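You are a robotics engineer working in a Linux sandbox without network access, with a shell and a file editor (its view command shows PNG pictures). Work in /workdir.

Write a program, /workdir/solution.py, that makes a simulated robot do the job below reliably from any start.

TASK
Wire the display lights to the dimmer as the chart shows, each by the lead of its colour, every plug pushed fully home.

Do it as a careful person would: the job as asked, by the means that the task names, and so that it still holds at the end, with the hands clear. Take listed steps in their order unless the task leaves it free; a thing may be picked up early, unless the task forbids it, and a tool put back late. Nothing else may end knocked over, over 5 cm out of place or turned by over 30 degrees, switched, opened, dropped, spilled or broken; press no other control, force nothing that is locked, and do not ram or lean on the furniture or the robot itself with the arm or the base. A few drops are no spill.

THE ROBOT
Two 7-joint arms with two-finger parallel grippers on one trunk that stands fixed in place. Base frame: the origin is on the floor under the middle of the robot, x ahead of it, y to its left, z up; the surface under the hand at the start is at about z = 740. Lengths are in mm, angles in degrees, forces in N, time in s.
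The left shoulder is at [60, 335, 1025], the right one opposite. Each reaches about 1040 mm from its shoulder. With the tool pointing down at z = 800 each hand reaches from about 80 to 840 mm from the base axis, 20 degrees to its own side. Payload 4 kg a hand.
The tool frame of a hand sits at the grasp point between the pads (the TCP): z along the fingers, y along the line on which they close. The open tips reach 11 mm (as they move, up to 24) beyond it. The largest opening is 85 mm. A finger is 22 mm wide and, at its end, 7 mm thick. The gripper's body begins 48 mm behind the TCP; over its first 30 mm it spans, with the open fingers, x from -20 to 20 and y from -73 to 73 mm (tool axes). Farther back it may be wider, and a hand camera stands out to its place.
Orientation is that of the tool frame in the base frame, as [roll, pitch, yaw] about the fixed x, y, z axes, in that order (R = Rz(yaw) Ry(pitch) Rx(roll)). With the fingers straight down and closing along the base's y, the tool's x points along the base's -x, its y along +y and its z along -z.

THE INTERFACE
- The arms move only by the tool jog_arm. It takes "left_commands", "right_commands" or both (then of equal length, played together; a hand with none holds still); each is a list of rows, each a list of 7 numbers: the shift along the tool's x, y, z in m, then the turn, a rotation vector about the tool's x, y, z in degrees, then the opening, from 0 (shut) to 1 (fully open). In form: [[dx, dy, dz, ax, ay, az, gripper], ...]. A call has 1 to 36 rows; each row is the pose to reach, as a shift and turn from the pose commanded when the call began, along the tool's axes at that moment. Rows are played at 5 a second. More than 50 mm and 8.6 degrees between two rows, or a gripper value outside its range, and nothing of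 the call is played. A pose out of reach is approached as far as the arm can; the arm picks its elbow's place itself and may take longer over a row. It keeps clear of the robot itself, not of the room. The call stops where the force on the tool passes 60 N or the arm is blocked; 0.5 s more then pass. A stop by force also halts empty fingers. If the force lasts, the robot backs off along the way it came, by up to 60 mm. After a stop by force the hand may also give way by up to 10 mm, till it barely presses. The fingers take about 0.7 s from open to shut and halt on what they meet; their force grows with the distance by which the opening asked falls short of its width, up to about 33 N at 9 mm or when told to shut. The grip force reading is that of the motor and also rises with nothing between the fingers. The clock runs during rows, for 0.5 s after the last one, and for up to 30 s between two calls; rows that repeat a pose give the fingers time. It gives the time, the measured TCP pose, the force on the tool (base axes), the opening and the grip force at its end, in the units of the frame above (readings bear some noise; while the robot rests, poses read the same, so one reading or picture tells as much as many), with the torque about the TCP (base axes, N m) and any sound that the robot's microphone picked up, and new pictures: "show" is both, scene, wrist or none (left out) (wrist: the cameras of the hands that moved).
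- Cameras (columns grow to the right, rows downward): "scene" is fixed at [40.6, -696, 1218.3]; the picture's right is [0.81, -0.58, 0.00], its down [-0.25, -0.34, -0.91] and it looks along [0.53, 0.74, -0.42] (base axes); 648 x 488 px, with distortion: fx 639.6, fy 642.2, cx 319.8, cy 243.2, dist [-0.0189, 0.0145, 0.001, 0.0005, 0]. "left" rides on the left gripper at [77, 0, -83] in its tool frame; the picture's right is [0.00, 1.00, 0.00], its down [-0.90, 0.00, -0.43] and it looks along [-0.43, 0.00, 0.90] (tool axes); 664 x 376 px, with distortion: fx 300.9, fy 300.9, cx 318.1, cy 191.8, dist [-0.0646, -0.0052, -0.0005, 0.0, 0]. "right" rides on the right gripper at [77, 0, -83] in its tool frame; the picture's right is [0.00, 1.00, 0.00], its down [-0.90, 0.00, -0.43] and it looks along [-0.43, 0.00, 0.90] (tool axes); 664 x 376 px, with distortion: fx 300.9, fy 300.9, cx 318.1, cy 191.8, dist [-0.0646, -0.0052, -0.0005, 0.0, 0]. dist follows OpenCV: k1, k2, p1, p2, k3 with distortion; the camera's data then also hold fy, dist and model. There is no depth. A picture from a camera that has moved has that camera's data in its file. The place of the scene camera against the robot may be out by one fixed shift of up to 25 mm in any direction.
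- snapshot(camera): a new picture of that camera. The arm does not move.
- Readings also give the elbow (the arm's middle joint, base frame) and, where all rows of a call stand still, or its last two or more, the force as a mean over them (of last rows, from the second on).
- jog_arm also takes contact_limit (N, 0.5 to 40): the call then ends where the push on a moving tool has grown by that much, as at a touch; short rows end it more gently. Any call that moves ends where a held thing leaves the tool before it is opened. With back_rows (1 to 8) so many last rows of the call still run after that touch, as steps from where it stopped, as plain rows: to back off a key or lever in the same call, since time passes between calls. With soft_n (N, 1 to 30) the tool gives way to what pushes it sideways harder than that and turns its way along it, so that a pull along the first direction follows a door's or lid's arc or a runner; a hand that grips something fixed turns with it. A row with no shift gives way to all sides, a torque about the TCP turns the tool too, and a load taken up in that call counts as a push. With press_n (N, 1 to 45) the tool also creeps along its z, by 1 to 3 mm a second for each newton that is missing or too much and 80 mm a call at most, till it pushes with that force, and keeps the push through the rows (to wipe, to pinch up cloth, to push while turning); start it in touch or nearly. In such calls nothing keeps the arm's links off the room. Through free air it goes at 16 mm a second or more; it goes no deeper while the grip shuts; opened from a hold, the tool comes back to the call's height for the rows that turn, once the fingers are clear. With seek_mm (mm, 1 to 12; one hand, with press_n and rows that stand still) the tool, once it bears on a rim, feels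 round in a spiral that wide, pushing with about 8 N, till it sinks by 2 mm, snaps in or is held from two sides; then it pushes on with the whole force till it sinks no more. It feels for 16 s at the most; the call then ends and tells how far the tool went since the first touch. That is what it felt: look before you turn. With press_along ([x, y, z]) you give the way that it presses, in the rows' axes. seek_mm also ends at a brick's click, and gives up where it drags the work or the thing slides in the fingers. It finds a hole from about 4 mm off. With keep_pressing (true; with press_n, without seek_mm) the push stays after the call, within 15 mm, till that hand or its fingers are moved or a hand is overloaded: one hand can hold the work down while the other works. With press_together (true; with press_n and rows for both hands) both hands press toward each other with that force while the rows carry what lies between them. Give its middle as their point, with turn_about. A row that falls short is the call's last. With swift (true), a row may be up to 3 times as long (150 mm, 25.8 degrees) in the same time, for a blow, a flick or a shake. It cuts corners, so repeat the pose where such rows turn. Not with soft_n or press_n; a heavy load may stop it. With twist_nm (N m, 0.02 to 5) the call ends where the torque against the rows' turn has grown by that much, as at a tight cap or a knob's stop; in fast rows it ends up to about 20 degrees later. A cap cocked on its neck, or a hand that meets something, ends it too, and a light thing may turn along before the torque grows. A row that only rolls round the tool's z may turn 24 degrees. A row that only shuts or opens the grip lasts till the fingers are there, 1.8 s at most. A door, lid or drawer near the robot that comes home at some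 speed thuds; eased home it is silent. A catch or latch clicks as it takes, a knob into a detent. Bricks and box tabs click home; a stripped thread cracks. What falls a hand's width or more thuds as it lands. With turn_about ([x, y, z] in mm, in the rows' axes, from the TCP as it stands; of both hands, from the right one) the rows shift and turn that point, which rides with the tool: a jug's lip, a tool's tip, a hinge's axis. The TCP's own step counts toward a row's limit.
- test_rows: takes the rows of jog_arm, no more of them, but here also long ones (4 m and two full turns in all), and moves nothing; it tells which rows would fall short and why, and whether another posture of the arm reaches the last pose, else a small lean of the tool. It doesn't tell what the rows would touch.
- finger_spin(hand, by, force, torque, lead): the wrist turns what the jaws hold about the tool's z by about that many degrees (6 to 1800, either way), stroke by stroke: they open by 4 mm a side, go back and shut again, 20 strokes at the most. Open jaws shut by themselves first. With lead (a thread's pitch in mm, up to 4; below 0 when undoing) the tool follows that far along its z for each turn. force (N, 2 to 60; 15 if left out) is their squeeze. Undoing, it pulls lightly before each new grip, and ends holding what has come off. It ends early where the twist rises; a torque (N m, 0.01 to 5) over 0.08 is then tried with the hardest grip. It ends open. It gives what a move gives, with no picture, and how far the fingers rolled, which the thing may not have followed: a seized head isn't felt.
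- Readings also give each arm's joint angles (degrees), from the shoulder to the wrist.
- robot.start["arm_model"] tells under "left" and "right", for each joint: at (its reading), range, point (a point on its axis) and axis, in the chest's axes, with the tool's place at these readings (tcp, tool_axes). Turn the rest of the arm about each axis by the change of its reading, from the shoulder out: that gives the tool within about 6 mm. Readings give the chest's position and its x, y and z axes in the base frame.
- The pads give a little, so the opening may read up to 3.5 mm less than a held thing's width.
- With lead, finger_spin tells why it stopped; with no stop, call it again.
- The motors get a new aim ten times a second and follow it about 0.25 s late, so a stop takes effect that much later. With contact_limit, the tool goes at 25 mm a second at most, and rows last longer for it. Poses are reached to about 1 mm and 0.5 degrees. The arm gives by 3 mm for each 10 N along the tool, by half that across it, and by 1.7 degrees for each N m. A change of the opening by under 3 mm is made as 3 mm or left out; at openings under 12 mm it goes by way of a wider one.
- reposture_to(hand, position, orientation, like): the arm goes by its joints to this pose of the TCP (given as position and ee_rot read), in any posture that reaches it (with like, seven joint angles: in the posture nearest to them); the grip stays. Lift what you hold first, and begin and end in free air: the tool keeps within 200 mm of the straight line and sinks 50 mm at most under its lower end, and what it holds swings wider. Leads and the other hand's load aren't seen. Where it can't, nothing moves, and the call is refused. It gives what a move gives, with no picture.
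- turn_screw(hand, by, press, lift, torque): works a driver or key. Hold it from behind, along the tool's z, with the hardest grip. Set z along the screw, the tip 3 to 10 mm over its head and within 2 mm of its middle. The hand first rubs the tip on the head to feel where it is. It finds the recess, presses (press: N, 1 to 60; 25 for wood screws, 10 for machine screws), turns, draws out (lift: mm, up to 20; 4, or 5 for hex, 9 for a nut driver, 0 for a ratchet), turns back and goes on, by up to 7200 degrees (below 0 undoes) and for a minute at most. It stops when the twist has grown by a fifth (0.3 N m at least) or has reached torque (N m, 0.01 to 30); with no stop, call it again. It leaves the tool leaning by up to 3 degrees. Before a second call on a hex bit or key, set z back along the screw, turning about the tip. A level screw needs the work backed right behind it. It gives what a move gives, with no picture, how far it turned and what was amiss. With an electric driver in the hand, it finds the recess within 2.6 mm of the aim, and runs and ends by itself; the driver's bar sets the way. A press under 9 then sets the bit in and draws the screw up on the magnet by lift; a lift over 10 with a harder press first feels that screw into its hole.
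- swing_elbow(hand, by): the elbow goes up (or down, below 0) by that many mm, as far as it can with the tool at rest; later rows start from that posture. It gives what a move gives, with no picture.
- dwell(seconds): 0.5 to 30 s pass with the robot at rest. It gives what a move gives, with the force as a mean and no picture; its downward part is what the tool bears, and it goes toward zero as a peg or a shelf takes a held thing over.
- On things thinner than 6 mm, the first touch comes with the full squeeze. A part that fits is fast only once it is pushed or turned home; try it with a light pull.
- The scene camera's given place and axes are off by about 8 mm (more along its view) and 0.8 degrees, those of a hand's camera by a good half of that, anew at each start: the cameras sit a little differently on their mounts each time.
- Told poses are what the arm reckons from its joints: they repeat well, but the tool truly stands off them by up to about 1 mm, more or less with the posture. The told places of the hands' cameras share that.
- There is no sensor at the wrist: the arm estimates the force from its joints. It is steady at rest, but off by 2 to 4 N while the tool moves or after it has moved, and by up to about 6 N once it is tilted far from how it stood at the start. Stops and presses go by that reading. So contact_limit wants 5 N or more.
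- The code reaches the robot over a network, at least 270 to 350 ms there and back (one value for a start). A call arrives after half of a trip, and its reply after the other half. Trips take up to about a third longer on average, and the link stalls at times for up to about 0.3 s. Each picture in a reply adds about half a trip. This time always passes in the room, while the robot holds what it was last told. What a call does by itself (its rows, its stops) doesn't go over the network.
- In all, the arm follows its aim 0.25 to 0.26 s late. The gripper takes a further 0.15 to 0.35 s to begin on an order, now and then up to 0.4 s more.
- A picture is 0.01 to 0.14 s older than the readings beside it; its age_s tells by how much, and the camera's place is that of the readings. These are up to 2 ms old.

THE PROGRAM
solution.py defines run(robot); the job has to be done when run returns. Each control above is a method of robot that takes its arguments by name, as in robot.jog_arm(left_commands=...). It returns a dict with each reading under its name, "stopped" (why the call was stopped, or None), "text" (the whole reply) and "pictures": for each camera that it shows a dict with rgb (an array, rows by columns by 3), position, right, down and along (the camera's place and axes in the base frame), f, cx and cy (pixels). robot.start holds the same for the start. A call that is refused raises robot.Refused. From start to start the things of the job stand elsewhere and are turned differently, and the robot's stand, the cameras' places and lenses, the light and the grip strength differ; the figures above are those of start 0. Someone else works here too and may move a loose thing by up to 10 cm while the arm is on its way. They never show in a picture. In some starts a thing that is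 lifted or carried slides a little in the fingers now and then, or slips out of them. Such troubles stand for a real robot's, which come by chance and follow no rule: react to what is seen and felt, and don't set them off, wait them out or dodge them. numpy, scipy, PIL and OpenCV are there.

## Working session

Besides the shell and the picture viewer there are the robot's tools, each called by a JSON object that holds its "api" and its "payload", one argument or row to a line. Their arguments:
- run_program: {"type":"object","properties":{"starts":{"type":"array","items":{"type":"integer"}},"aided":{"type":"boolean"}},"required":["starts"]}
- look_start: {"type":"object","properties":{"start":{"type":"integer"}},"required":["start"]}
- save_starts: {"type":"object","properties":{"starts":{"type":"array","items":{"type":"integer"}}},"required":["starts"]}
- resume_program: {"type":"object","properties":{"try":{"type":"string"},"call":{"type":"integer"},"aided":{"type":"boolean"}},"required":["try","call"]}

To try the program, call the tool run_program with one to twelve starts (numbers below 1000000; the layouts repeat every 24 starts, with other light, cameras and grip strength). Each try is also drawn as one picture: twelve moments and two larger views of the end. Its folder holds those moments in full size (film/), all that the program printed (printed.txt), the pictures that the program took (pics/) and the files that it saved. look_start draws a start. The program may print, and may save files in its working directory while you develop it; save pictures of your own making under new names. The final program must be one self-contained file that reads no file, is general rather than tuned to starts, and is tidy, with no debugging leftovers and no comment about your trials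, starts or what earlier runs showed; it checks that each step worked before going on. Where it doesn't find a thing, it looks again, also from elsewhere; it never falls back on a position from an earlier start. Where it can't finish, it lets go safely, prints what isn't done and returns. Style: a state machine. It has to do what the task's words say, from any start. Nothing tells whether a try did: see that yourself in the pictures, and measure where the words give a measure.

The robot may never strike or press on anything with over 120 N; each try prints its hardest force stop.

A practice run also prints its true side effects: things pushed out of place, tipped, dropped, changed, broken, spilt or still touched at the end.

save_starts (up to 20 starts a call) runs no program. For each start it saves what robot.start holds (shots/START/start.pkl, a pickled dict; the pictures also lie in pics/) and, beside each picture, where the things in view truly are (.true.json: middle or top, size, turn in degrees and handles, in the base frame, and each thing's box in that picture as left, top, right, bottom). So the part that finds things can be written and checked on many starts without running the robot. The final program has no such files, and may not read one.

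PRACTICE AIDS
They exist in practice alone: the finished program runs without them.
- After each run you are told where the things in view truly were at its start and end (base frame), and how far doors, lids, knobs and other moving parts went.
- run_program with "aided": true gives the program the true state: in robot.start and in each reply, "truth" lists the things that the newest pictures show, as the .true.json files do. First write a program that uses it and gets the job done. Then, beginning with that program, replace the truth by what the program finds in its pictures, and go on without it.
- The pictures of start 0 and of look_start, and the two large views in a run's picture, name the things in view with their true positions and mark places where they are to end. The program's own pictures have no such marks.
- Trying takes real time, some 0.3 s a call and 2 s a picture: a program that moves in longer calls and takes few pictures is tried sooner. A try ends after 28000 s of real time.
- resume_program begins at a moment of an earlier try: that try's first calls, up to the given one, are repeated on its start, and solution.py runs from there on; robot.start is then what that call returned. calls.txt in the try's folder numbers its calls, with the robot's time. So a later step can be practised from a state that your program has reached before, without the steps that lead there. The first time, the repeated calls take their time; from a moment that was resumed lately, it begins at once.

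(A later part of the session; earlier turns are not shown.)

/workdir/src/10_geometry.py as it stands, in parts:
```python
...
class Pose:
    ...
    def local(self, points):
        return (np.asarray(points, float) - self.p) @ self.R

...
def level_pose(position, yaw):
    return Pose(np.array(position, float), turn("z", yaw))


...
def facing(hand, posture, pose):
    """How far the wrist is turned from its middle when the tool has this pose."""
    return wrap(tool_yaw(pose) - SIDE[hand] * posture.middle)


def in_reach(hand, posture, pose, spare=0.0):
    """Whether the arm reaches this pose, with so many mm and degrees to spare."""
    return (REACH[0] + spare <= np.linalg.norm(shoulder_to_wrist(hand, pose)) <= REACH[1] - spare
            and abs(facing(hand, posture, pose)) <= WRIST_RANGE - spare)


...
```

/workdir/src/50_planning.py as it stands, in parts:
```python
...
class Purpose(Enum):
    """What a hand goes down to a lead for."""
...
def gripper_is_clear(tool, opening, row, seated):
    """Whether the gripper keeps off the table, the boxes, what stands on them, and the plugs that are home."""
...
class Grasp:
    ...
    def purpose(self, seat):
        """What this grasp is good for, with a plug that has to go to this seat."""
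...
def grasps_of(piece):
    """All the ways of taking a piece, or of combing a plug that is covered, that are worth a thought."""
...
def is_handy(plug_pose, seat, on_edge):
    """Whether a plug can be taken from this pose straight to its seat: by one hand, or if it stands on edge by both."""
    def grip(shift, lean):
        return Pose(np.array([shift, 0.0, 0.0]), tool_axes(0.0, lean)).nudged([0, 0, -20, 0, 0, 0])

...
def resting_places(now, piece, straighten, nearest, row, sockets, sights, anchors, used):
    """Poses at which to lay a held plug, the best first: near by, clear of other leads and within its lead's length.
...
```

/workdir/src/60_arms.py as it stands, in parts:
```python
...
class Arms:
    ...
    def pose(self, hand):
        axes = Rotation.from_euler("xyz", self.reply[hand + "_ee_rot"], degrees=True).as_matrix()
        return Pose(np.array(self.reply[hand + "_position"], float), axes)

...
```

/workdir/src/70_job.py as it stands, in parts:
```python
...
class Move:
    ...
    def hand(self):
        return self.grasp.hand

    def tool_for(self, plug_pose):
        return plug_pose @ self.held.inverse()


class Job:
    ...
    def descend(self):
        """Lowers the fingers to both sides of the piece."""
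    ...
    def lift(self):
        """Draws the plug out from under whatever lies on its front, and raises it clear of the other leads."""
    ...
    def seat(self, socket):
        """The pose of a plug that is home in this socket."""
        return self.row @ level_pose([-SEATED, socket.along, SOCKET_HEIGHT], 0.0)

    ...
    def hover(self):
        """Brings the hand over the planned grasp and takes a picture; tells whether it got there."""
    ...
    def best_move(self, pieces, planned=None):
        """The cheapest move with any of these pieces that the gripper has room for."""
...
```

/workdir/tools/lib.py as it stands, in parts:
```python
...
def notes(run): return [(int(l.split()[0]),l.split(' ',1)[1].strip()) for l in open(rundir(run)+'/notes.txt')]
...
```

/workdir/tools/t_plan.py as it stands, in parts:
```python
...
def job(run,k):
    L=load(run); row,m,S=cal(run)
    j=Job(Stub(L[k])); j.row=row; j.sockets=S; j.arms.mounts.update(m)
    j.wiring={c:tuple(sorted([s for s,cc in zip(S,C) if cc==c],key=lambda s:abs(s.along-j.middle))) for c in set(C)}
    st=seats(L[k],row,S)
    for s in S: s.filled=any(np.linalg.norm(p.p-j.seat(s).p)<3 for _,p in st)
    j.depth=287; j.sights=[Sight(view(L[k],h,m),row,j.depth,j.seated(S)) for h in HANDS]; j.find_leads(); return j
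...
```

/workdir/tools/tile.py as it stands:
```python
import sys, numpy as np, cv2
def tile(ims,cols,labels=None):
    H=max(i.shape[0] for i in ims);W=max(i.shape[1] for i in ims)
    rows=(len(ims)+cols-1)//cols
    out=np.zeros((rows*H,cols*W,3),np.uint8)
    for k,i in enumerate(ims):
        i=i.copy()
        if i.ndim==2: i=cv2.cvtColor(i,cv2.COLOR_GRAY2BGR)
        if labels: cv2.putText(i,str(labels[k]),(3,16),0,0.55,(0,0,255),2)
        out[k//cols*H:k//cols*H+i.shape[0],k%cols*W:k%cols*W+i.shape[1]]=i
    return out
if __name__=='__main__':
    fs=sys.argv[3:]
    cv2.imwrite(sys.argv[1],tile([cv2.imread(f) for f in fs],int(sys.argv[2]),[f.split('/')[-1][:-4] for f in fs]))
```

```bash
cd /workdir && cat src/40_plugs.py && cat tools/t_lay2.py
```

```text
# ---------------------------------------------------------------------------
# Plugs and cords. A plug's frame sits in the middle of its body, with x
# toward its tip and z up.
# ---------------------------------------------------------------------------

PLUG_WIDTH = {"round": 12.0, "flat": 16.0}
PLUG_HEIGHT = 12.0
PLUG_FRONT, PLUG_TIP, PLUG_REAR = 13.5, 23.0, -13.0
CORD_WIDTH = 4.5
CORD_START = 36.0                   # from a plug's middle to the nearest place where the fingers can take its cord
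LEAD_LENGTH = 540.0                 # between the middles of its plugs


def plug_parts(width):
    """A plug's body and the stiff part of its cord, as corner points."""
    return [box((PLUG_REAR, PLUG_FRONT), (-width / 2, width / 2), (-6, 6)), box((-25, PLUG_REAR), (-4, 4), (-4, 4))]


def weighted(*groups):
    """Probes: points and their weights, from groups of points that share a weight among them."""
    return (np.concatenate([points for _, points in groups]),
            np.concatenate([np.full(len(points), weight / len(points)) for weight, points in groups]))


def plug_probes(width, heights):
    """Probes on and around a plug, at which its colour sums to about one on a true plug."""
    edge, rear, front = width / 2 - 0.8, PLUG_REAR + 0.8, PLUG_FRONT - 0.8
    return weighted((0.4, lattice(np.linspace(rear, front - 3, 7), (-edge, edge), heights)),
                    (0.1, lattice((rear,), (-edge, edge), heights)),
                    (0.15, lattice((front,), np.linspace(-edge, edge, 4), heights[-1:])),
                    (0.15, lattice((-9, -3, 3, 9), (0,), heights[-1:])),
                    (0.2, lattice((-16, -19, -22, -26, -30), (0,), (-1,))),
                    (-0.4, lattice((-10, 0, 10), (-edge - 8, edge + 8), (0,))),
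                    (-0.1, lattice((27, 30, 33), (0,), (-1,))),
                    (-0.1, lattice((-22,), (-8, 8), (0,))))


def cord_probes(rear, front):
    """The same for a straight piece of cord."""
    along = np.linspace(rear, front, 7)
    return weighted((1.1, lattice(along, (-1.3, 0, 1.3), (0,))), (-0.3, lattice(along, (-5.5, 5.5), (0,))))


def placed(points, places):
    """Points of a frame, set down at each of these places (x, y, z, yaw)."""
    cos, sin = np.cos(np.radians(places[:, 3:])), np.sin(np.radians(places[:, 3:]))
    x, y, z = points.T
    return places[:, None, :3] + np.stack([cos * x - sin * y, sin * x + cos * y, z + 0 * cos], -1)


def places_around(pose, steps):
    """Places (x, y, z, yaw) at these steps (ahead, left, up, turn) from a level pose."""
    return np.c_[pose.apply(steps[:, :3]), pose.yaw + steps[:, 3]]


def pose_at(place):
    return level_pose(place[:3], place[3])


def rate(view, image, probes, places):
    """The weighted sum of an image over the probes, set down at each of these places."""
    points, weights = probes
    return np.concatenate([view.sample(image, placed(points, some)) @ weights
                           for some in np.array_split(places, len(places) // 8000 + 1)])


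def fit(view, evidence, width, place):
    """The level plug near this place that fits the picture best, and how well."""
    probes, steps = plug_probes(width, (-5.2, 0, 5.2)), np.arange(-2, 3)
    moves = lattice(steps, steps, (0,), steps * 3.5)
    for size in (2.0, 1.0, 0.5, 0.25):
        places = place + size * moves
        scores = rate(view, evidence, probes, places)
        place = places[np.argmax(scores)]
    return pose_at(place), float(scores.max())


class Sight:
    """What one view shows of the leads on the table in front of the row."""

    def __init__(self, view, row, depth, seated):
        self.view, self.row, self.depth = view, row, depth
        boxes = [row.apply(box((-1, 90), (along, along + 40), (0, 62))) for along in np.arange(-700.0, 700.0, 40.0)]
        ahead = row.local(view.table_points)[..., 0]
        shown = view.unhidden(3) * (ahead < 0) * (ahead > -depth) * ~view.covered_by(boxes)
        self.shares = {colour: share * shown for colour, share in view.colours.items()}
        self.clutter = np.max([*self.shares.values()], 0)
        self.loose = ~view.covered_by([pose.apply(part) for pose in seated for part in plug_parts(16)], 3)

    def plugs(self, colour, width):
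        """The loose plugs of this colour, best first. Where another lead covers one, that counts half."""
        view = self.view
        reach = 1.2 * (view.pose.p[2] - TABLE)
        steps = np.arange(-reach, reach, 2.5)
        spots = grid(level_pose([*view.pose.p[:2], TABLE + PLUG_HEIGHT / 2], 0.0), steps, steps, 0.0)
        own = cv2.GaussianBlur(view.sample(self.shares[colour] * self.loose, spots), (0, 0), 1.8)
        own *= np.hypot(steps[:, None], steps) < reach
        seeds = spots[own > 0.33][np.argsort(-own[own > 0.33])[:1500]]
        if not len(seeds):
            return []
        places = np.c_[np.repeat(seeds, 18, 0), np.tile(np.arange(0.0, 360.0, 20.0), len(seeds))]
        evidence = np.maximum(self.shares[colour], 0.5 * self.clutter) * self.loose
        scores = rate(view, evidence, plug_probes(width, (0,)), places)
        found = []
        while len(found) < 12 and scores.max() > 0.45:
            best = places[np.argmax(scores)]
            scores[np.linalg.norm(places[:, :2] - best[:2], axis=1) < 11] = 0
            found += [Piece(colour, width, *fit(view, evidence, width, best + [0, 0, 0, about]), self)
                      for about in (0, 180)]
        return distinct(plug for plug in found if plug.score > 0.6)

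    def cord_near(self, piece):
        """The pieces of cord that this view shows at and near one that another view showed."""
        found = []
        for along in (0.0, -10.0, 10.0, -20.0, 20.0):
            steps = lattice((along,), np.arange(-22.0, 22.1, 0.5), (0,), np.arange(-40.0, 41.0, 4.0))
            places = places_around(piece.pose, steps)
            scores = rate(self.view, self.shares[piece.colour], cord_probes(-11, 11), places)
            best = np.argmax(scores - np.abs(steps[:, 1]) / 80)
            if scores[best] > 0.6 and piece.arc - along >= CORD_START:
                found.append(replace(piece, pose=pose_at(places[best]), sight=self, arc=piece.arc - along))
        return found


@dataclass(eq=False)
class Piece:
    """A plug, or a piece of cord with its x toward the plug that is to be fetched by it."""
    colour: str
    width: float
    pose: Pose
    score: float
    sight: Sight
    arc: float = 0.0                # along the cord to that plug
    hangs: bool = False             # the cord runs on over the table's edge
    on_edge: bool = False           # a flat plug that stands on its narrow side
    tilted: bool = False            # a plug of this lead has missed its socket, which leaves it nose up or down
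    urgent: bool = False            # that plug lies where other leads will cover it, or is hidden already

    XS, YS = np.arange(-60.0, 61.0), np.arange(-28.0, 29.0)

    @property
    def is_plug(self):
        return self.arc == 0

    @property
    def height(self):
        return PLUG_HEIGHT if self.is_plug else CORD_WIDTH

    @property
    def from_row(self):
        return -self.sight.row.local(self.pose.p)[0]

    @cached_property
    def strays(self):
        """Two maps over XS and YS: of all that lies on, under or beside this piece, and of its bulky parts."""
        view, shares = self.sight.view, dict(self.sight.shares)
        own = [box((-70, -25 if self.is_plug else 70), (-5, 5), (-5 if self.is_plug else 0, 0))]
        if self.is_plug:
            own += plug_parts(self.width)
            tip = box((PLUG_FRONT, PLUG_TIP + 1), (-self.width / 2, self.width / 2), (-6, 3))
            shares["black"] = shares["black"] * ~view.covered_by([self.pose.apply(tip)], 1)
        shares[self.colour] = shares[self.colour] * ~view.covered_by(map(self.pose.apply, own), 2)
        taken = view.sample(np.max([*shares.values()], 0), grid(self.pose, self.XS, self.YS, 0.0)) > 0.55
        return [cv2.morphologyEx(taken.astype(np.uint8), cv2.MORPH_OPEN, shape) for shape in (disc(1), disc(4))]

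    def stray_area(self, middle, half_length, half_width, bulky=False):
        return int(self.strays[bulky][np.abs(self.XS - middle) <= half_length][:, np.abs(self.YS) <= half_width].sum())


def distinct(plugs):
    """The best of these plugs, without those that overlap a better one."""
    kept = []
    for plug in sorted(plugs, key=lambda plug: -plug.score):
        offsets = [np.abs(other.pose.local(plug.pose.p)) for other in kept]
        if not any(offset[0] < 24 and offset[1] < 10 for offset in offsets):
            kept.append(plug)
    return kept


def follow_cord(sights, plug, length):
    """The visible pieces of the cord that leaves a plug; it is followed under other leads too."""
    steps, probes = lattice((0,), np.arange(-3.0, 3.1, 0.75), (0,), np.arange(-48.0, 49.0, 6.0)), cord_probes(0, 15)
    pose, pieces, hidden = plug.pose.nudged([-24, 0, 0, 0, 0, 180]), [], 0
    for arc in np.arange(30.0, length, 6.0):
        sag = min(arc / 120, 1.0) * (plug.pose.p[2] - TABLE - CORD_WIDTH / 2)
        places = places_around(pose.at_height(plug.pose.p[2] - sag), steps)
        own = np.array([rate(sight.view, sight.shares[plug.colour], probes, places) for sight in sights])
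        any_lead = np.max([rate(sight.view, sight.clutter, probes, places) for sight in sights], 0)
        best = np.argmax(own.max(0) + 0.3 * any_lead - np.abs(steps[:, 1]) / 25 - np.abs(steps[:, 3]) / 160)
        pose = pose_at(places[best]).nudged([6, 0, 0, 0, 0, 0])
        score = float(own[:, best].max())
        hidden = 0 if score > 0.35 else hidden + 1
        if hidden > 5:
            break
        if score > 0.55 and arc >= CORD_START:
            lying = pose.nudged([0, 0, 0, 0, 0, 180]).at_height(TABLE + CORD_WIDTH / 2)
            pieces.append(replace(plug, width=CORD_WIDTH, pose=lying, sight=sights[np.argmax(own[:, best])], arc=float(arc)))
    return pieces


def far_end(sights, colour, seat):
    """The pieces of cord by which the other end of a lead that is home at one end can be fetched."""
    pieces = follow_cord(sights, Piece(colour, CORD_WIDTH, seat, 0.5, sights[0]), LEAD_LENGTH - CORD_START)
    hangs = any(piece.from_row > piece.sight.depth - 50 for piece in pieces[-1:])
    outward = [replace(piece, pose=piece.pose.nudged([0, 0, 0, 0, 0, 180]), arc=LEAD_LENGTH - piece.arc, hangs=hangs)
               for piece in pieces[::-2] if piece.arc > 200]
    lost = not outward or not hangs and outward[0].arc > 180
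    return outward + (hanging_end(sights, colour, seat) if lost else [])


def hanging_end(sights, colour, seat):
    """The pieces of a cord that runs over the table's edge, followed from that edge inward."""
    steps = lattice((30.0 - sights[0].depth,), np.arange(-380.0, 380.0), (0,), np.arange(-64.0, 65.0, 8.0))
    places = places_around(seat.at_height(TABLE + CORD_WIDTH / 2), steps)
    scores = np.max([rate(sight.view, sight.shares[colour], cord_probes(-8, 14), places) for sight in sights], 0)
    if scores.max() < 0.6:
        return []
    beyond = pose_at(places[np.argmax(scores)]).nudged([-24, 0, 0, 0, 0, 180])
    pieces = follow_cord(sights, Piece(colour, CORD_WIDTH, beyond, 0.5, sights[0], hangs=True), 130.0)
    return [replace(piece, arc=piece.arc + 100.0) for piece in pieces[::2]]


def course(pieces):
    """Points a millimetre apart along these pieces of one lead."""
    arcs = [piece.arc for piece in pieces]
    return np.transpose([np.interp(np.arange(arcs[0], arcs[-1] + 1), arcs, coordinates)
                         for coordinates in np.transpose([piece.pose.p for piece in pieces])])


def breach(view, line, k):
    """How much the colour of a cord is broken near one point of its course."""
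    way = line[min(k + 8, len(line) - 1)] - line[max(k - 8, 0)]
    frame = level_pose(line[k], np.degrees(np.arctan2(way[1], way[0])))
    strip = view.sample(view.balanced, grid(frame, np.arange(-12.0, 13.0), np.arange(-3.0, 3.1, 0.5), 0.0))
    usual = np.median(view.sample(view.balanced, line[None, max(k - 30, 0):k + 31])[0], 0)
    return np.linalg.norm(strip - usual, axis=2).min(1).max()


def underpasses(sights, strands):
    """For each colour, at how many crossings its strands lie under one of another colour."""
    counts = Counter()
    for (colour, line), (other, across) in itertools.combinations([(each[0].colour, course(each)) for each in strands], 2):
        apart = np.linalg.norm(line[:, None, :2] - across[:, :2], axis=2)
        for i, j in np.argwhere((apart < 1.0) & (apart == ndimage.minimum_filter(apart, 31)) & (colour != other)):
            view = min((sight.view for sight in sights), key=lambda view: np.linalg.norm(view.pose.p - line[i]))
            counts[colour if breach(view, line, i) > breach(view, across, j) else other] += 1
    return counts


def standing_out(view, colour, width, seat):
    """How far a plug of this colour stands out of its socket, judged by its rear edge; None if it isn't there."""
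    offsets = np.arange(-18.0, 18.1, 0.25)
    across = np.linspace(-1, 1, 13) * (width / 2 - 0.7)
    strip = view.sample(view.colours[colour], grid(seat, PLUG_REAR + offsets, across, -PLUG_HEIGHT / 2))
    profile = np.minimum(strip[:, across < -3.3].mean(1), strip[:, across > 3.3].mean(1))
    rise = ndimage.gaussian_filter1d(profile, 4.0, order=1)
    edge = offsets[0] + 0.25 * peak(rise * (offsets < 6))
    return -float(edge) if profile[(offsets > edge + 2) & (offsets < edge + 14)].mean() > 0.45 else None


from t_plan import *
ims=[]
for run,k in (('021_start70',23),('021_start70',50),('021_start52',23),('021_start52',50),('021_start54',23),('021_start67',23),('021_start68',43),('021_start51',23),('021_start66',23),('019_start44',23),('019_start46',23),('019_start28',23)):
    ks=[kk for kk,t in notes(run) if t.startswith('plugs')]; k=min(ks,key=lambda x:abs(x-k))
    j=job(run,k); mv=j.best_move(j.pieces); g=mv.grasp; j.move=mv; j.arms.robot.grip=g.piece.width; j.hover(); j.descend(); j.grip(); j.lift()
    p=j.resting_place()
    f=lambda q:(j.row.local(q.p)-[0,j.middle,0])[:2].round().tolist()+[round(q.yaw)]
    print(run[4:],k,g.hand,g.piece.colour,mv.purpose.name,'roll',g.roll,'from',f(g.piece.pose),'->',f(p))
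    v=g.piece.sight.view; pts=grid(j.row,np.arange(30,-220,-1.0),j.row.local(g.piece.pose.p)[1]+np.arange(190,-190,-1.0),4.0)
    im=bgr(v)
    for pose,col in ((g.piece.pose,(255,255,255)),(p,(0,255,0))):
        for part in plug_parts(16): cv2.polylines(im,[cv2.convexHull(np.round(v.project(pose.apply(part))).astype(np.int32))],True,col,1)
    ims.append(v.sample(im,pts))
cv2.imwrite('view/a.png',tile(ims,4))
```

```bash
cd /workdir && cat src/60_arms.py dev/t_sag.py dev/main.py dev/recorder.py tools/mk.sh
```

```text
# ---------------------------------------------------------------------------
# The arms
# ---------------------------------------------------------------------------

class Arms:
    """Moves the hands by poses in the base frame and keeps the newest readings."""

    def __init__(self, robot):
        self.robot, self.reply = robot, robot.start
        self.openings = {hand: FULL_OPENING for hand in HANDS}
        self.mounts = {hand: level_pose(np.zeros(3), 0.0) for hand in HANDS}
        self.views, self.heard = {}, set()

    def pose(self, hand):
        axes = Rotation.from_euler("xyz", self.reply[hand + "_ee_rot"], degrees=True).as_matrix()
        return Pose(np.array(self.reply[hand + "_position"], float), axes)

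    def width(self, hand):
        return float(self.reply[hand + "_gripper_width"])

    def joints(self, hand):
        return np.array(self.reply[hand + "_joint angles"], float)

    def posture(self, hand):
        return Posture.INWARD if self.joints(hand)[5] < 0 else Posture.OUTWARD

    def is_in(self, hand, posture):
        """Whether the arm has this posture, with no joint wound the long way round."""
        joints = self.joints(hand)
        return self.posture(hand) is posture and joints[1] > 0 and joints[2] < 30 and abs(joints[4] - posture.joints[4]) < 160

    def is_at(self, hand, pose, distance=3.0, angle=3.0):
        step = self.pose(hand).step_to(pose)
        return np.linalg.norm(step[:3]) < distance and np.linalg.norm(step[3:]) < angle

    def call(self, control, **orders):
        """Calls one of the robot's controls; tells whether it ran to its end."""
        try:
            self.reply = reply = getattr(self.robot, control)(**orders)
        except self.robot.Refused:
            return False
        self.heard |= {sound for sound in ("snap", "pop") if sound in str(reply.get("heard"))}
        for hand, picture in (reply.get("pictures") or {}).items():
            if hand in HANDS:
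                self.views[hand] = View(picture, hand, self.pose(hand), self.width(hand), self.mounts)
        return not reply.get("stopped")

    def rows(self, hand, poses):
        steps = [self.pose(hand).step_to(pose) for pose in poses]
        opening = self.openings[hand] / FULL_OPENING
        return [[*map(float, step[:3] / 1000), *map(float, step[3:]), opening] for step in steps]

    def path(self, hand, waypoints, stride):
        """Poses from the present one through the waypoints, close enough together for rows."""
        poses, here, posture = [], self.pose(hand), self.posture(hand)
        for waypoint in waypoints:
            swing = facing(hand, posture, waypoint) - facing(hand, posture, here)
            rest = Rotation.from_matrix(here.R.T @ turn("z", -swing) @ waypoint.R).as_rotvec()
            angle = abs(swing) + np.degrees(np.linalg.norm(rest))
            count = int(max(np.linalg.norm(waypoint.p - here.p) / stride, angle / 7.8)) + 1
            poses += [Pose(here.p + (waypoint.p - here.p) * share,
                           turn("z", swing * share) @ here.R @ Rotation.from_rotvec(rest * share).as_matrix())
                      for share in np.arange(1, count + 1) / count]
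            here = waypoint
        return poses

    def move(self, stride=45.0, look=False, limit=None, **waypoints):
        """Takes one or both hands through their waypoints; tells whether nothing stopped them."""
        paths = {hand: self.path(hand, poses, stride) for hand, poses in waypoints.items()}
        length = max(map(len, paths.values())) + 1
        paths = {hand: poses + poses[-1:] * (length - len(poses)) for hand, poses in paths.items()}
        for first in range(0, length, 22):
            orders = {hand + "_commands": self.rows(hand, poses[first:first + 22]) for hand, poses in paths.items()}
            if limit:
                orders["contact_limit"] = limit
            if look and first + 22 >= length:
                orders["show"] = "wrist"
            if not self.call("jog_arm", **orders):
                return False
        return True

    def go(self, hand, *waypoints, **options):
        return self.move(**{hand: waypoints}, **options)

    def feel(self, hand, goal, force, stride):
        """Goes toward a pose until the tool meets something with this force, and leaves no push on it."""
        if self.go(hand, goal, stride=stride, limit=force):
            here = self.pose(hand)
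            if np.linalg.norm(here.p - goal.p) > 3.0:
                self.go(hand, here.shifted(here.p - goal.p))

    def tow(self, hand, *waypoints, force):
        """Carries a lead along; where it is caught, the hand goes back a little to leave it slack."""
        start = self.pose(hand)
        if self.go(hand, *waypoints, limit=force):
            return True
        back = start.p - self.pose(hand).p
        self.go(hand, self.pose(hand).shifted(back * 20.0 / max(np.linalg.norm(back), 20.0)), stride=10.0)
        return False

    def stay(self, hand, **options):
        """Rows that stand still, for the fingers to move or for a press."""
        rows = [[0.0] * 6 + [self.openings[hand] / FULL_OPENING]] * 4
        return self.call("jog_arm", **{hand + "_commands": rows}, **options)

    def set_opening(self, hand, opening):
        self.openings[hand] = opening
        self.stay(hand)

    def change_posture(self, hand, pose, posture):
        angles = Rotation.from_matrix(pose.R).as_euler("xyz", degrees=True)
        self.call("reposture_to", hand=hand, position=pose.p.tolist(), orientation=angles.tolist(), like=list(posture.joints))




class DevJob(Job):
    FAKE=[16,10,20,-9,13,7]
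    def survey(self):
        if self.arms.reply['time']>330 or self.tries['fake']>=4: return self.finish
        return super().survey()
    def grip(self):
        nxt=super().grip()
        if self.move.purpose is Purpose.INSERT and nxt==self.lift:
            k=int(abs(self.row.p[0]))+self.tries['fake']; self.tries['fake']+=1
            a=self.FAKE[k%len(self.FAKE)]
            self.true_held=self.move.held
            self.move.held=self.move.held.nudged([13.5,0,-6,0,-a,0]).nudged([-13.5,0,6,0,0,0])
            self.note('FAKE',a)
        return nxt
    def lay_down(self):
        if self.move.purpose is Purpose.INSERT: self.move.held=self.true_held
        return super().lay_down()
def run(robot):
    robot=_Recorder(robot); job=DevJob(robot)
    try: job.run()
    finally:
        for k,t in robot.notes:
            if t.split()[0] in ('FAKE','pushed','sought'): print(k,t[:75])
        robot.save(); _pk.dump(((job.row.p,job.row.R) if job.row else None,{h:(m.p,m.R) for h,m in job.arms.mounts.items()},[(s.kind,s.along) for s in job.sockets]),open('cal2.pkl','wb'))

class DevJob(Job):
    def survey(self):
        if self.arms.reply['time']>1400 and not all(s.filled for s in self.sockets): return self.finish
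        return super().survey()
def run(robot):
    robot=_Recorder(robot); job=DevJob(robot)
    try: job.run()
    finally:
        print({k:v for k,v in job.tries.items() if k in ('survey','haul','comb','hand_over','lay_down','give_up_grasp','withdraw','inspect','reseat')})
        robot.save(); _pk.dump(((job.row.p,job.row.R) if job.row else None,{h:(m.p,m.R) for h,m in job.arms.mounts.items()},[(s.kind,s.along) for s in job.sockets]),open('cal2.pkl','wb'))


# ---- development only: records every call and reply ----
import pickle as _pk, time as _tm
class _Recorder:
    def __init__(s, robot):
        s._r = robot; s.Refused = robot.Refused; s.log = []; s.notes=[]; s.n=0
        s.start = robot.start; s._keep('start', {}, robot.start)
    def _keep(s, name, kw, reply):
        r = dict(reply); pics = {}
        for c, p in (r.get('pictures') or {}).items():
            p = dict(p); p['png'] = cv2.imencode('.png', np.asarray(p.pop('rgb')), [cv2.IMWRITE_PNG_COMPRESSION,1])[1]; pics[c] = p
        r['pictures'] = pics; r['_call'] = (name, kw); r['_n']=s.n; s.log.append(r)
    def __getattr__(s, name):
        def call(**kw):
            s.n+=1
            try: reply = getattr(s._r, name)(**kw)
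            except s.Refused as e:
                s.notes.append((len(s.log)-1,'REFUSED %s %s'%(name,e))); raise
            s._keep(name, kw, reply); return reply
        return call
    def note(s,*a): s.notes.append((len(s.log)-1,' '.join(str(v) for v in a)))
    def save(s):
        _pk.dump(s.log, open('log.pkl', 'wb'))
        open('notes.txt','w').write(''.join('%d %s\n'%n for n in s.notes))
#!/bin/sh
cd /workdir && cat src/*.py dev/recorder.py ${1:-dev/main.py} > solution.py && python -m py_compile solution.py && rm -rf __pycache__
```

```bash
cd /workdir && cat tools/t_plan.py && cat > tools/t_lay3.py <<'EOF'
from t_plan import *
for run,k in (('021_start70',23),('021_start52',23),('021_start54',23),('021_start67',23),('019_start44',23),('019_start46',23)):
    ks=[kk for kk,t in notes(run) if t.startswith('plugs')]; k=min(ks,key=lambda x:abs(x-k))
    j=job(run,k); mv=j.best_move(j.pieces); g=mv.grasp; j.move=mv; j.arms.robot.grip=g.piece.width; j.hover(); j.descend(); j.grip(); j.lift()
    f=lambda q:(j.row.local(q.p)-[0,j.middle,0])[:2].round().tolist()+[round(q.yaw)]
    print(run[4:],k,g.hand,g.piece.colour,mv.purpose.name,'roll',g.roll,'about',g.about,'from',f(g.piece.pose),'partner',[f(p.pose) for p in j.pieces if p.is_plug and p.colour==g.piece.colour and p is not g.piece])
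    move, here, posture = j.move, j.arms.pose(mv.hand), g.posture
    now, seated = here @ move.held, j.seated(j.sockets)
    print('   now',f(now))
    pl=resting_places(now,g.piece,False,50.,j.row,j.sockets,j.sights,[],[])
    n=0
    for i,place in enumerate(pl):
        tool=move.tool_for(place)
        if -j.row.local(place.p)[0]<100 or i<2:
            print('   ',i,f(place),'reach',in_reach(move.hand,posture,tool),'turn',round(abs(facing(move.hand, posture, tool) - facing(move.hand, posture, here))),'clear',gripper_is_clear(tool, move.grasp.opening, j.row, seated),'handy',is_handy(place,j.seat(move.socket),False)); n+=1
            if n>5: break
EOF
python tools/t_lay3.py
```

```text
# plans on logged surveys and walks the states with a stub robot: t_plan.py RUN:idx,idx (survey numbers)
from lib import *
from t_cord import seats, draw, COL
import time
C=['blue','black','red','blue','yellow','black','red','yellow']
class Refused(Exception): pass
class Stub:
    Refused=Refused
    def __init__(s,r): s.start=dict(r); s.r=dict(r); s.r['pictures']={}; s.rows=0; s.grip=12
    def reposture_to(s,hand,position,orientation,like):
        s.r[hand+'_joint angles']=like; s.r['stopped']=None; return dict(s.r)
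    def jog_arm(s,**kw):
        for h in HANDS:
            rows=kw.get(h+'_commands')
            if rows:
                s.rows+=len(rows); q=rows[-1]; p=toolpose(s.r,h).nudged(np.r_[np.array(q[:3])*1000,q[3:6]])
                s.r[h+'_position']=p.p.tolist(); s.r[h+'_ee_rot']=Rotation.from_matrix(p.R).as_euler('xyz',degrees=True).tolist(); s.r[h+'_gripper_width']=max(q[6]*85,s.grip)
        s.r['stopped']=None; s.r['heard']='snap'; return dict(s.r)
def job(run,k):
    L=load(run); row,m,S=cal(run)
    j=Job(Stub(L[k])); j.row=row; j.sockets=S; j.arms.mounts.update(m)
    j.wiring={c:tuple(sorted([s for s,cc in zip(S,C) if cc==c],key=lambda s:abs(s.along-j.middle))) for c in set(C)}
    st=seats(L[k],row,S)
    for s in S: s.filled=any(np.linalg.norm(p.p-j.seat(s).p)<3 for _,p in st)
    j.depth=287; j.sights=[Sight(view(L[k],h,m),row,j.depth,j.seated(S)) for h in HANDS]; j.find_leads(); return j
if __name__=='__main__':
  ims=[]
  for arg in sys.argv[1:]:
    run,ks=arg.split(':'); sv=[k for k,t in notes(run) if t.startswith('plugs')]
    for k in [sv[i] for i in eval(ks+',')]:
        t=time.time(); j=job(run,k); t1=time.time()
        mv=j.best_move(j.pieces); g=mv.grasp; t2=time.time()
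        j.move=mv; j.arms.robot.grip=g.piece.width; j.hover(); st=j.descend; seq=[]
        while st.__name__ not in('survey','approach','inspect'): seq.append(st.__name__); st=st()
        print(run,k,'%.1f %.1f'%(t1-t,t2-t1),dict(j.buried),g.hand,g.piece.colour,g.piece.pose.p[:2].round(),round(g.piece.pose.yaw),'arc',g.piece.arc,'sh',g.shift,g.stroke,'lean',g.lean,g.roll,g.about,g.posture.name[0],'!'*int(g.piece.urgent),'pin',g.pinched,g.trodden,mv.purpose.name,round(mv.socket.along-j.middle),'cost %.2f'%j.cost(mv),seq[1:4])
        v=g.piece.sight.view; im=bgr(v)
        for tool,col in zip(g.ends[::-1],((255,255,255),(0,255,0))):
          for part in finger_parts(g.opening)[::4]:
            q=v.project(tool.apply(part[1::2])); cv2.polylines(im,[cv2.convexHull(np.round(q).astype(np.int32))],True,col,1)
        ims.append(im[:300,80:580])
  cv2.imwrite('view/a.png',tile(ims,3))
start70 23 left blue LAY roll -15.0 about 0.0 from [-34.0, -115.0, 74] partner [[-83.0, -97.0, 73]]
   now [-102.0, -149.0, 74]
    0 [-140.0, -141.0, 74] reach True turn 0 clear True handy True
    1 [-140.0, -121.0, 74] reach True turn 0 clear True handy True
    30 [-80.0, -41.0, 74] reach True turn 0 clear True handy True
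    31 [-64.0, -41.0, 74] reach True turn 0 clear True handy True
    42 [-80.0, -21.0, 74] reach True turn 0 clear True handy True
    48 [-64.0, -21.0, 74] reach True turn 0 clear True handy True
start52 23 left blue LAY roll -15.0 about 0.0 from [-34.0, 6.0, 97] partner [[-85.0, 1.0, 96]]
   now [-103.0, -29.0, 97]
    0 [-120.0, -40.0, 97] reach True turn 0 clear True handy True
    1 [-120.0, -20.0, 97] reach True turn 0 clear True handy True
    207 [-80.0, -280.0, 97] reach False turn 0 clear True handy True
    212 [-64.0, -280.0, 97] reach False turn 0 clear True handy True
    247 [-80.0, -300.0, 97] reach False turn 0 clear True handy True
    251 [-64.0, -300.0, 97] reach False turn 0 clear True handy True
start54 23 left yellow LAY roll 15.0 about 0.0 from [-45.0, 40.0, -106] partner [[-95.0, 54.0, -105]]
   now [-105.0, 74.0, -106]
    0 [-140.0, 80.0, -106] reach True turn 0 clear True handy True
    1 [-140.0, 60.0, -106] reach True turn 0 clear True handy True
    22 [-80.0, 0.0, -106] reach True turn 0 clear True handy True
    36 [-80.0, -20.0, -106] reach True turn 0 clear True handy True
    49 [-64.0, -20.0, -106] reach True turn 0 clear True handy True
    66 [-80.0, -40.0, -106] reach True turn 0 clear True handy True
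start67 23 right blue LAY roll -15.0 about 0.0 from [-40.0, -23.0, 116] partner [[-88.0, -43.0, 114]]
   now [-106.0, -23.0, 116]
    0 [-140.0, -40.0, 116] reach True turn 0 clear True handy True
    1 [-140.0, -20.0, 116] reach True turn 0 clear True handy True
    3 [-80.0, 20.0, 116] reach True turn 0 clear True handy True
    8 [-64.0, 20.0, 116] reach True turn 0 clear True handy True
    11 [-80.0, 40.0, 116] reach True turn 0 clear True handy True
    15 [-64.0, 40.0, 116] reach True turn 0 clear True handy True
start44 23 left yellow INSERT roll 0.0 about 0.0 from [-67.0, 41.0, -90] partner [[-118.0, 38.0, -88]]
   now [-110.0, 56.0, -90]
    0 [-160.0, 80.0, -90] reach True turn 0 clear True handy True
    1 [-160.0, 100.0, -90] reach True turn 0 clear True handy True
    3 [-80.0, -20.0, -90] reach True turn 0 clear True handy True
    5 [-64.0, -20.0, -90] reach True turn 0 clear True handy True
    9 [-80.0, -40.0, -90] reach True turn 0 clear True handy True
    10 [-64.0, -40.0, -90] reach True turn 0 clear True handy True
start46 23 left blue LAY roll -15.0 about 0.0 from [-35.0, -112.0, 73] partner [[-84.0, -94.0, 73]]
   now [-103.0, -146.0, 73]
    0 [-140.0, -141.0, 73] reach True turn 0 clear True handy True
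    1 [-140.0, -121.0, 73] reach True turn 0 clear True handy True
    30 [-80.0, -41.0, 73] reach True turn 0 clear True handy True
    32 [-64.0, -41.0, 73] reach True turn 0 clear True handy True
    40 [-80.0, -21.0, 73] reach True turn 0 clear True handy True
    47 [-64.0, -21.0, 73] reach True turn 0 clear True handy True
```

View /workdir/view/a.png

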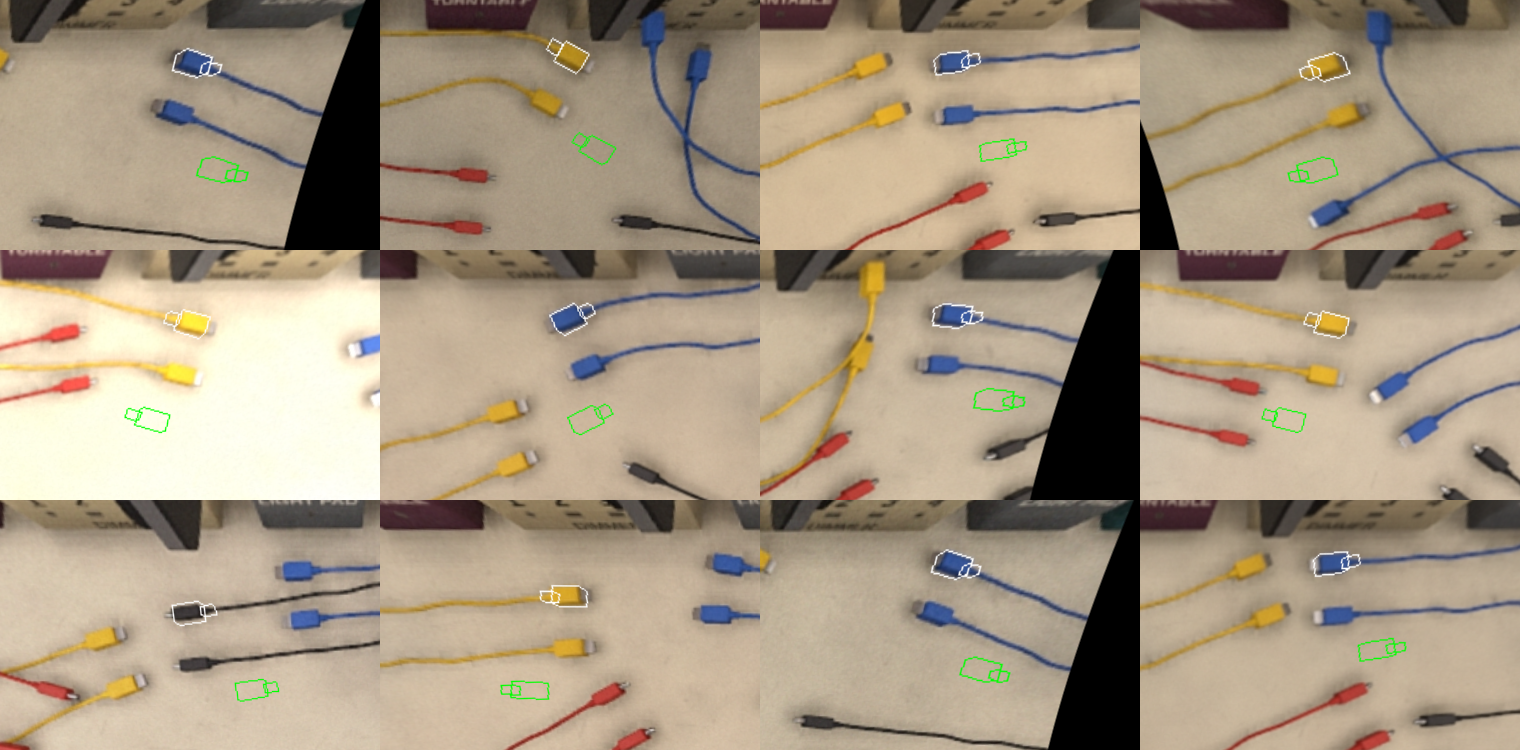

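```bash
cd /workdir && cat tools/t_piv.py tools/lib.py
```

```text
exec(open('/workdir/tools/lib.py').read())
import re
for d in sorted(sum([glob.glob('/workdir/runs/%s_*'%a) for a in sys.argv[1:]],[])):
    run=os.path.basename(d); L=load(run); N=notes(run); out=[]; F=[]; n=0
    for i,(k,t) in enumerate(N):
        w=t.split()
        if w[0]=='move': col=w[2]; h=w[1]
        if w[0]=='gripped': kg=k; F.append(L[k][h+'_finger_force'])
        if w[0]=='taken': h=OTHER[h]; kg=k
        if t=='STATE align':
            n+=1; seq=[]
            for kk in range(kg-1,k+3):
                r=L[kk]; tool=toolpose(r,h); c=[x for x in tplugs(r) if x[0]==col]
                if not c: seq.append(None); continue
                b=min(c,key=lambda x:np.linalg.norm(np.array(x[1])-tool.p))
                lean=np.degrees(np.arcsin(np.clip(heading(tool_yaw(tool))@tool.R[:,2],-1,1)))
                seq.append((int(b[3]-90),tool.local(np.array(b[1])).round(0).astype(int).tolist()))
            res=[tt for _,tt in N[i:i+4] if tt.startswith('pushed')]
            ok=[s for s in seq if s]
            if ok and max(abs(s[0]) for s in ok)>5:
                out.append('  %d %s %s'%(k,col[:3],' '.join('%d%s'%(s[0],str(s[1]).replace(' ','')) for s in ok))+(' ok' if any('snap' in x for x in res) else ' FAIL'))
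    print(run,n,'force',np.round(np.median(F),1) if F else None); 
    if out: print('\n'.join(o[:200] for o in out[:4]))
import glob, pickle, json, sys, os
sys.path.insert(0,'/workdir/tools')
from tile import tile
exec(''.join(open(f).read() for f in sorted(glob.glob('/workdir/src/*.py'))))
np.set_printoptions(suppress=True,precision=2,linewidth=200)
def ident(): return {h:level_pose(np.zeros(3),0) for h in HANDS}
def load(run):
    run=glob.glob(f'/workdir/runs/{run}*')[0] if not os.path.exists(run) else run
    return pickle.load(open(run+'/log.pkl','rb'))
def pic(r,c):
    p=dict(r['pictures'][c])
    if 'rgb' not in p: p['rgb']=cv2.imdecode(p['png'],1)
    return p
def toolpose(r,h): return Pose(np.array(r[h+'_position'],float),Rotation.from_euler('xyz',r[h+'_ee_rot'],degrees=True).as_matrix())
def view(r,h,mounts=None): return View(pic(r,h),h,toolpose(r,h),r[h+'_gripper_width'],mounts or ident())
def shot(s): return pickle.load(open(f'/workdir/shots/{s}/start.pkl','rb'))
def bgr(v): return v.rgb[...,::-1].copy()
def rundir(run): return glob.glob(f'/workdir/runs/{run}')[0] if glob.glob(f'/workdir/runs/{run}') else glob.glob(f'/workdir/runs/{run}*')[0]
def load(run): return pickle.load(open(rundir(run)+'/log.pkl','rb'))
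def cal(run):
    r,m,S=pickle.load(open(rundir(run)+'/cal2.pkl','rb'))
    return Pose(*r),{h:Pose(*v) for h,v in m.items()},[Socket(a,[],[k]) for k,a in S]
def notes(run): return [(int(l.split()[0]),l.split(' ',1)[1].strip()) for l in open(rundir(run)+'/notes.txt')]
def tplugs(r): return [(t['name'].split()[0],t['centre'],t['yaw']+90,t['tilt']) for t in r.get('truth',{}).get('things',[]) if 'plug' in t['name']] if isinstance(r.get('truth'),dict) else [(t['name'].split()[0],t['centre'],t['yaw']+90,t['tilt']) for t in r.get('truth') or [] if 'plug' in t['name']]
```

```bash
cd /workdir && cat > tools/t_min.py <<'EOF'
from t_plan import *
j=job('021_start52',23); p0=[p for p in j.pieces if p.is_plug and p.colour=='blue'][0]
for yaw in (60,73,80,90,97,106,116,130):
    out=[]
    for d in range(30,80,2):
        p=replace(p0,pose=j.row@level_pose([-d,j.middle,6.0],yaw)); p.__dict__['strays']=[np.zeros((121,57),np.uint8)]*2
        gs=[g for g in grasps_of(p) if g.is_in_reach and g.purpose(j.seat(j.sockets[3])) is Purpose.INSERT and gripper_is_clear(g.tool,g.opening,j.row,[])]
        if gs: out=[d,sorted({(g.hand[0],g.shift,g.lean,g.posture.name[0]) for g in gs})[:4]]; break
    print(yaw,out)
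EOF
python tools/t_min.py; sed -n 1,156p src/10_geometry.py
```

```text
60 [38, [('l', -9.0, 20.0, 'I'), ('r', -9.0, 20.0, 'I')]]
73 [46, [('r', -9.0, 20.0, 'I'), ('r', -4.0, 20.0, 'I')]]
80 [50, [('r', -9.0, 20.0, 'I'), ('r', -4.0, 20.0, 'I')]]
90 [54, [('l', -9.0, 0.0, 'I'), ('l', -9.0, 0.0, 'O'), ('l', -4.0, 0.0, 'I'), ('l', -4.0, 0.0, 'O')]]
97 [56, [('l', -9.0, 0.0, 'I'), ('l', -9.0, 0.0, 'O'), ('l', -4.0, 0.0, 'I'), ('l', -4.0, 0.0, 'O')]]
106 [58, [('l', -9.0, 0.0, 'O'), ('l', -4.0, 0.0, 'O'), ('r', -9.0, 0.0, 'I'), ('r', -4.0, 0.0, 'I')]]
116 [58, [('l', -4.0, 0.0, 'O'), ('r', -4.0, 0.0, 'I')]]
130 [72, [('l', -4.0, 0.0, 'O'), ('r', -4.0, 0.0, 'I')]]
import itertools
from collections import Counter
from dataclasses import dataclass, field, replace
from enum import Enum, auto
from functools import cached_property, lru_cache

import cv2
import numpy as np
from scipy import ndimage
from scipy.optimize import least_squares, linear_sum_assignment
from scipy.spatial.transform import Rotation

# ---------------------------------------------------------------------------
# Geometry. Lengths are in mm, angles in degrees, forces in N.
# ---------------------------------------------------------------------------

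HANDS = ("left", "right")
SIDE = {"left": 1.0, "right": -1.0}
OTHER = {"left": "right", "right": "left"}
UP = np.array([0.0, 0.0, 1.0])
TABLE = 740.0
FULL_OPENING = 85.0
SHOULDER = np.array([60.0, 335.0, 1025.0])
WRIST_BEHIND_TCP = 309.0
REACH = (270.0, 715.0)              # from shoulder to wrist, well short of the arm's ends
WRIST_RANGE = 150.0                 # the tool turns this far to both sides of a posture's middle heading
CAMERA_AT = np.array([77.0, 0.0, -83.0])


class Posture(Enum):
    """An arm with its elbow out and its wrist bent one way or the other: the tool's middle heading, and the joints."""
    INWARD = -45.0, (-40.0, 22.0, -70.0, 88.0, -160.0, -85.0, -25.0)
    OUTWARD = 135.0, (-40.0, 22.0, -70.0, 88.0, 20.0, 85.0, 155.0)

    def __init__(self, middle, joints):
        self.middle, self.joints = middle, joints


def turn(axis, angle):
    cos, sin = np.cos(np.radians(angle)), np.sin(np.radians(angle))
    return np.roll([[1.0, 0.0, 0.0], [0.0, cos, -sin], [0.0, sin, cos]], "xyz".index(axis), (0, 1))


def wrap(angle):
    return (angle + 180.0) % 360.0 - 180.0


def heading(yaw):
    return turn("z", yaw)[:, 0]


def lattice(*axes):
    """All combinations of these coordinates, one to a line."""
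    return np.array(list(itertools.product(*axes)), float)


def box(x, y, z):
    """The eight corners of a box, given its three ranges."""
    return lattice(x, y, z)


@dataclass(frozen=True)
class Pose:
    p: np.ndarray
    R: np.ndarray

    def __matmul__(self, other):
        return Pose(self.apply(other.p), self.R @ other.R)

    def apply(self, points):
        return np.asarray(points, float) @ self.R.T + self.p

    def local(self, points):
        return (np.asarray(points, float) - self.p) @ self.R

    def inverse(self):
        return Pose(-self.p @ self.R, self.R.T)

    def shifted(self, by):
        return Pose(self.p + by, self.R)

    def at_height(self, z):
        return self.shifted(UP * (z - self.p[2]))

    def nudged(self, step):
        """This pose after a shift and a turn, both in its own axes."""
        return self @ Pose(np.array(step[:3], float), Rotation.from_rotvec(step[3:], degrees=True).as_matrix())

    def step_to(self, other):
        change = self.inverse() @ other
        return np.r_[change.p, Rotation.from_matrix(change.R).as_rotvec(degrees=True)]

    @property
    def yaw(self):
        return float(np.degrees(np.arctan2(self.R[1, 0], self.R[0, 0])))


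def level_pose(position, yaw):
    return Pose(np.array(position, float), turn("z", yaw))


def tool_axes(yaw, lean=0.0):
    """Fingers down and the camera behind, facing along yaw; lean swings the tips ahead."""
    return turn("z", yaw) @ turn("y", 180.0 - lean)


def tool_yaw(pose):
    """The way that a tool faces, as in tool_axes."""
    return float(np.degrees(np.arctan2(-pose.R[0, 1], pose.R[1, 1])))


def camera_over(position, yaw, lean):
    """The tool's pose that puts its camera at this position."""
    axes = tool_axes(yaw, lean)
    return Pose(np.array(position, float) - axes @ CAMERA_AT, axes)


def shoulder_to_wrist(hand, pose):
    return pose.apply([0.0, 0.0, -WRIST_BEHIND_TCP]) - SHOULDER * [1.0, SIDE[hand], 1.0]


def facing(hand, posture, pose):
    """How far the wrist is turned from its middle when the tool has this pose."""
    return wrap(tool_yaw(pose) - SIDE[hand] * posture.middle)


def in_reach(hand, posture, pose, spare=0.0):
    """Whether the arm reaches this pose, with so many mm and degrees to spare."""
    return (REACH[0] + spare <= np.linalg.norm(shoulder_to_wrist(hand, pose)) <= REACH[1] - spare
            and abs(facing(hand, posture, pose)) <= WRIST_RANGE - spare)


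def within_reach(hand, pose):
    """The nearest pose at the same height that the arm reaches with ease."""
    arm = shoulder_to_wrist(hand, pose)
    flat = np.hypot(arm[0], arm[1])
    least, most = np.sqrt(np.maximum(np.square(REACH) - arm[2] ** 2, 1.0))
    return pose.shifted(arm * [1.0, 1.0, 0.0] * (np.clip(flat, least + 1.0, most - 1.0) / flat - 1.0))


def tip_reach(opening):
    """How far the finger tips stand beyond the TCP; they swing on links 57 mm long."""
    return float(np.sqrt(57.1 ** 2 - (opening / 2 - 5.5) ** 2) - 32.7)


@lru_cache(maxsize=None)
def finger_parts(opening):
    """The convex parts of both fingers, as corner points in the tool's axes."""
    pad, tip = opening / 2, tip_reach(opening)
    knuckle = box((-14, 14), (pad + 8, pad + 32), (tip - 58, tip - 47))
    parts = [box((-11, 11), (pad, pad + 7), (tip - 38, tip)),
             box((-8, 8), (pad + 7, pad + 14), (tip - 47, tip - 11)),
             np.r_[box((-14, 14), (pad + 2, pad + 16), (tip - 47, tip - 38)), knuckle],
             np.r_[box((-20, 20), (pad + 1, pad + 14), (tip - 56, tip - 45)), knuckle,
                   box((-20, 20), (6, 62 + opening / 8), (-85, -65))]]
    return [part * [1, side, 1] for side in (1, -1) for part in parts]
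```

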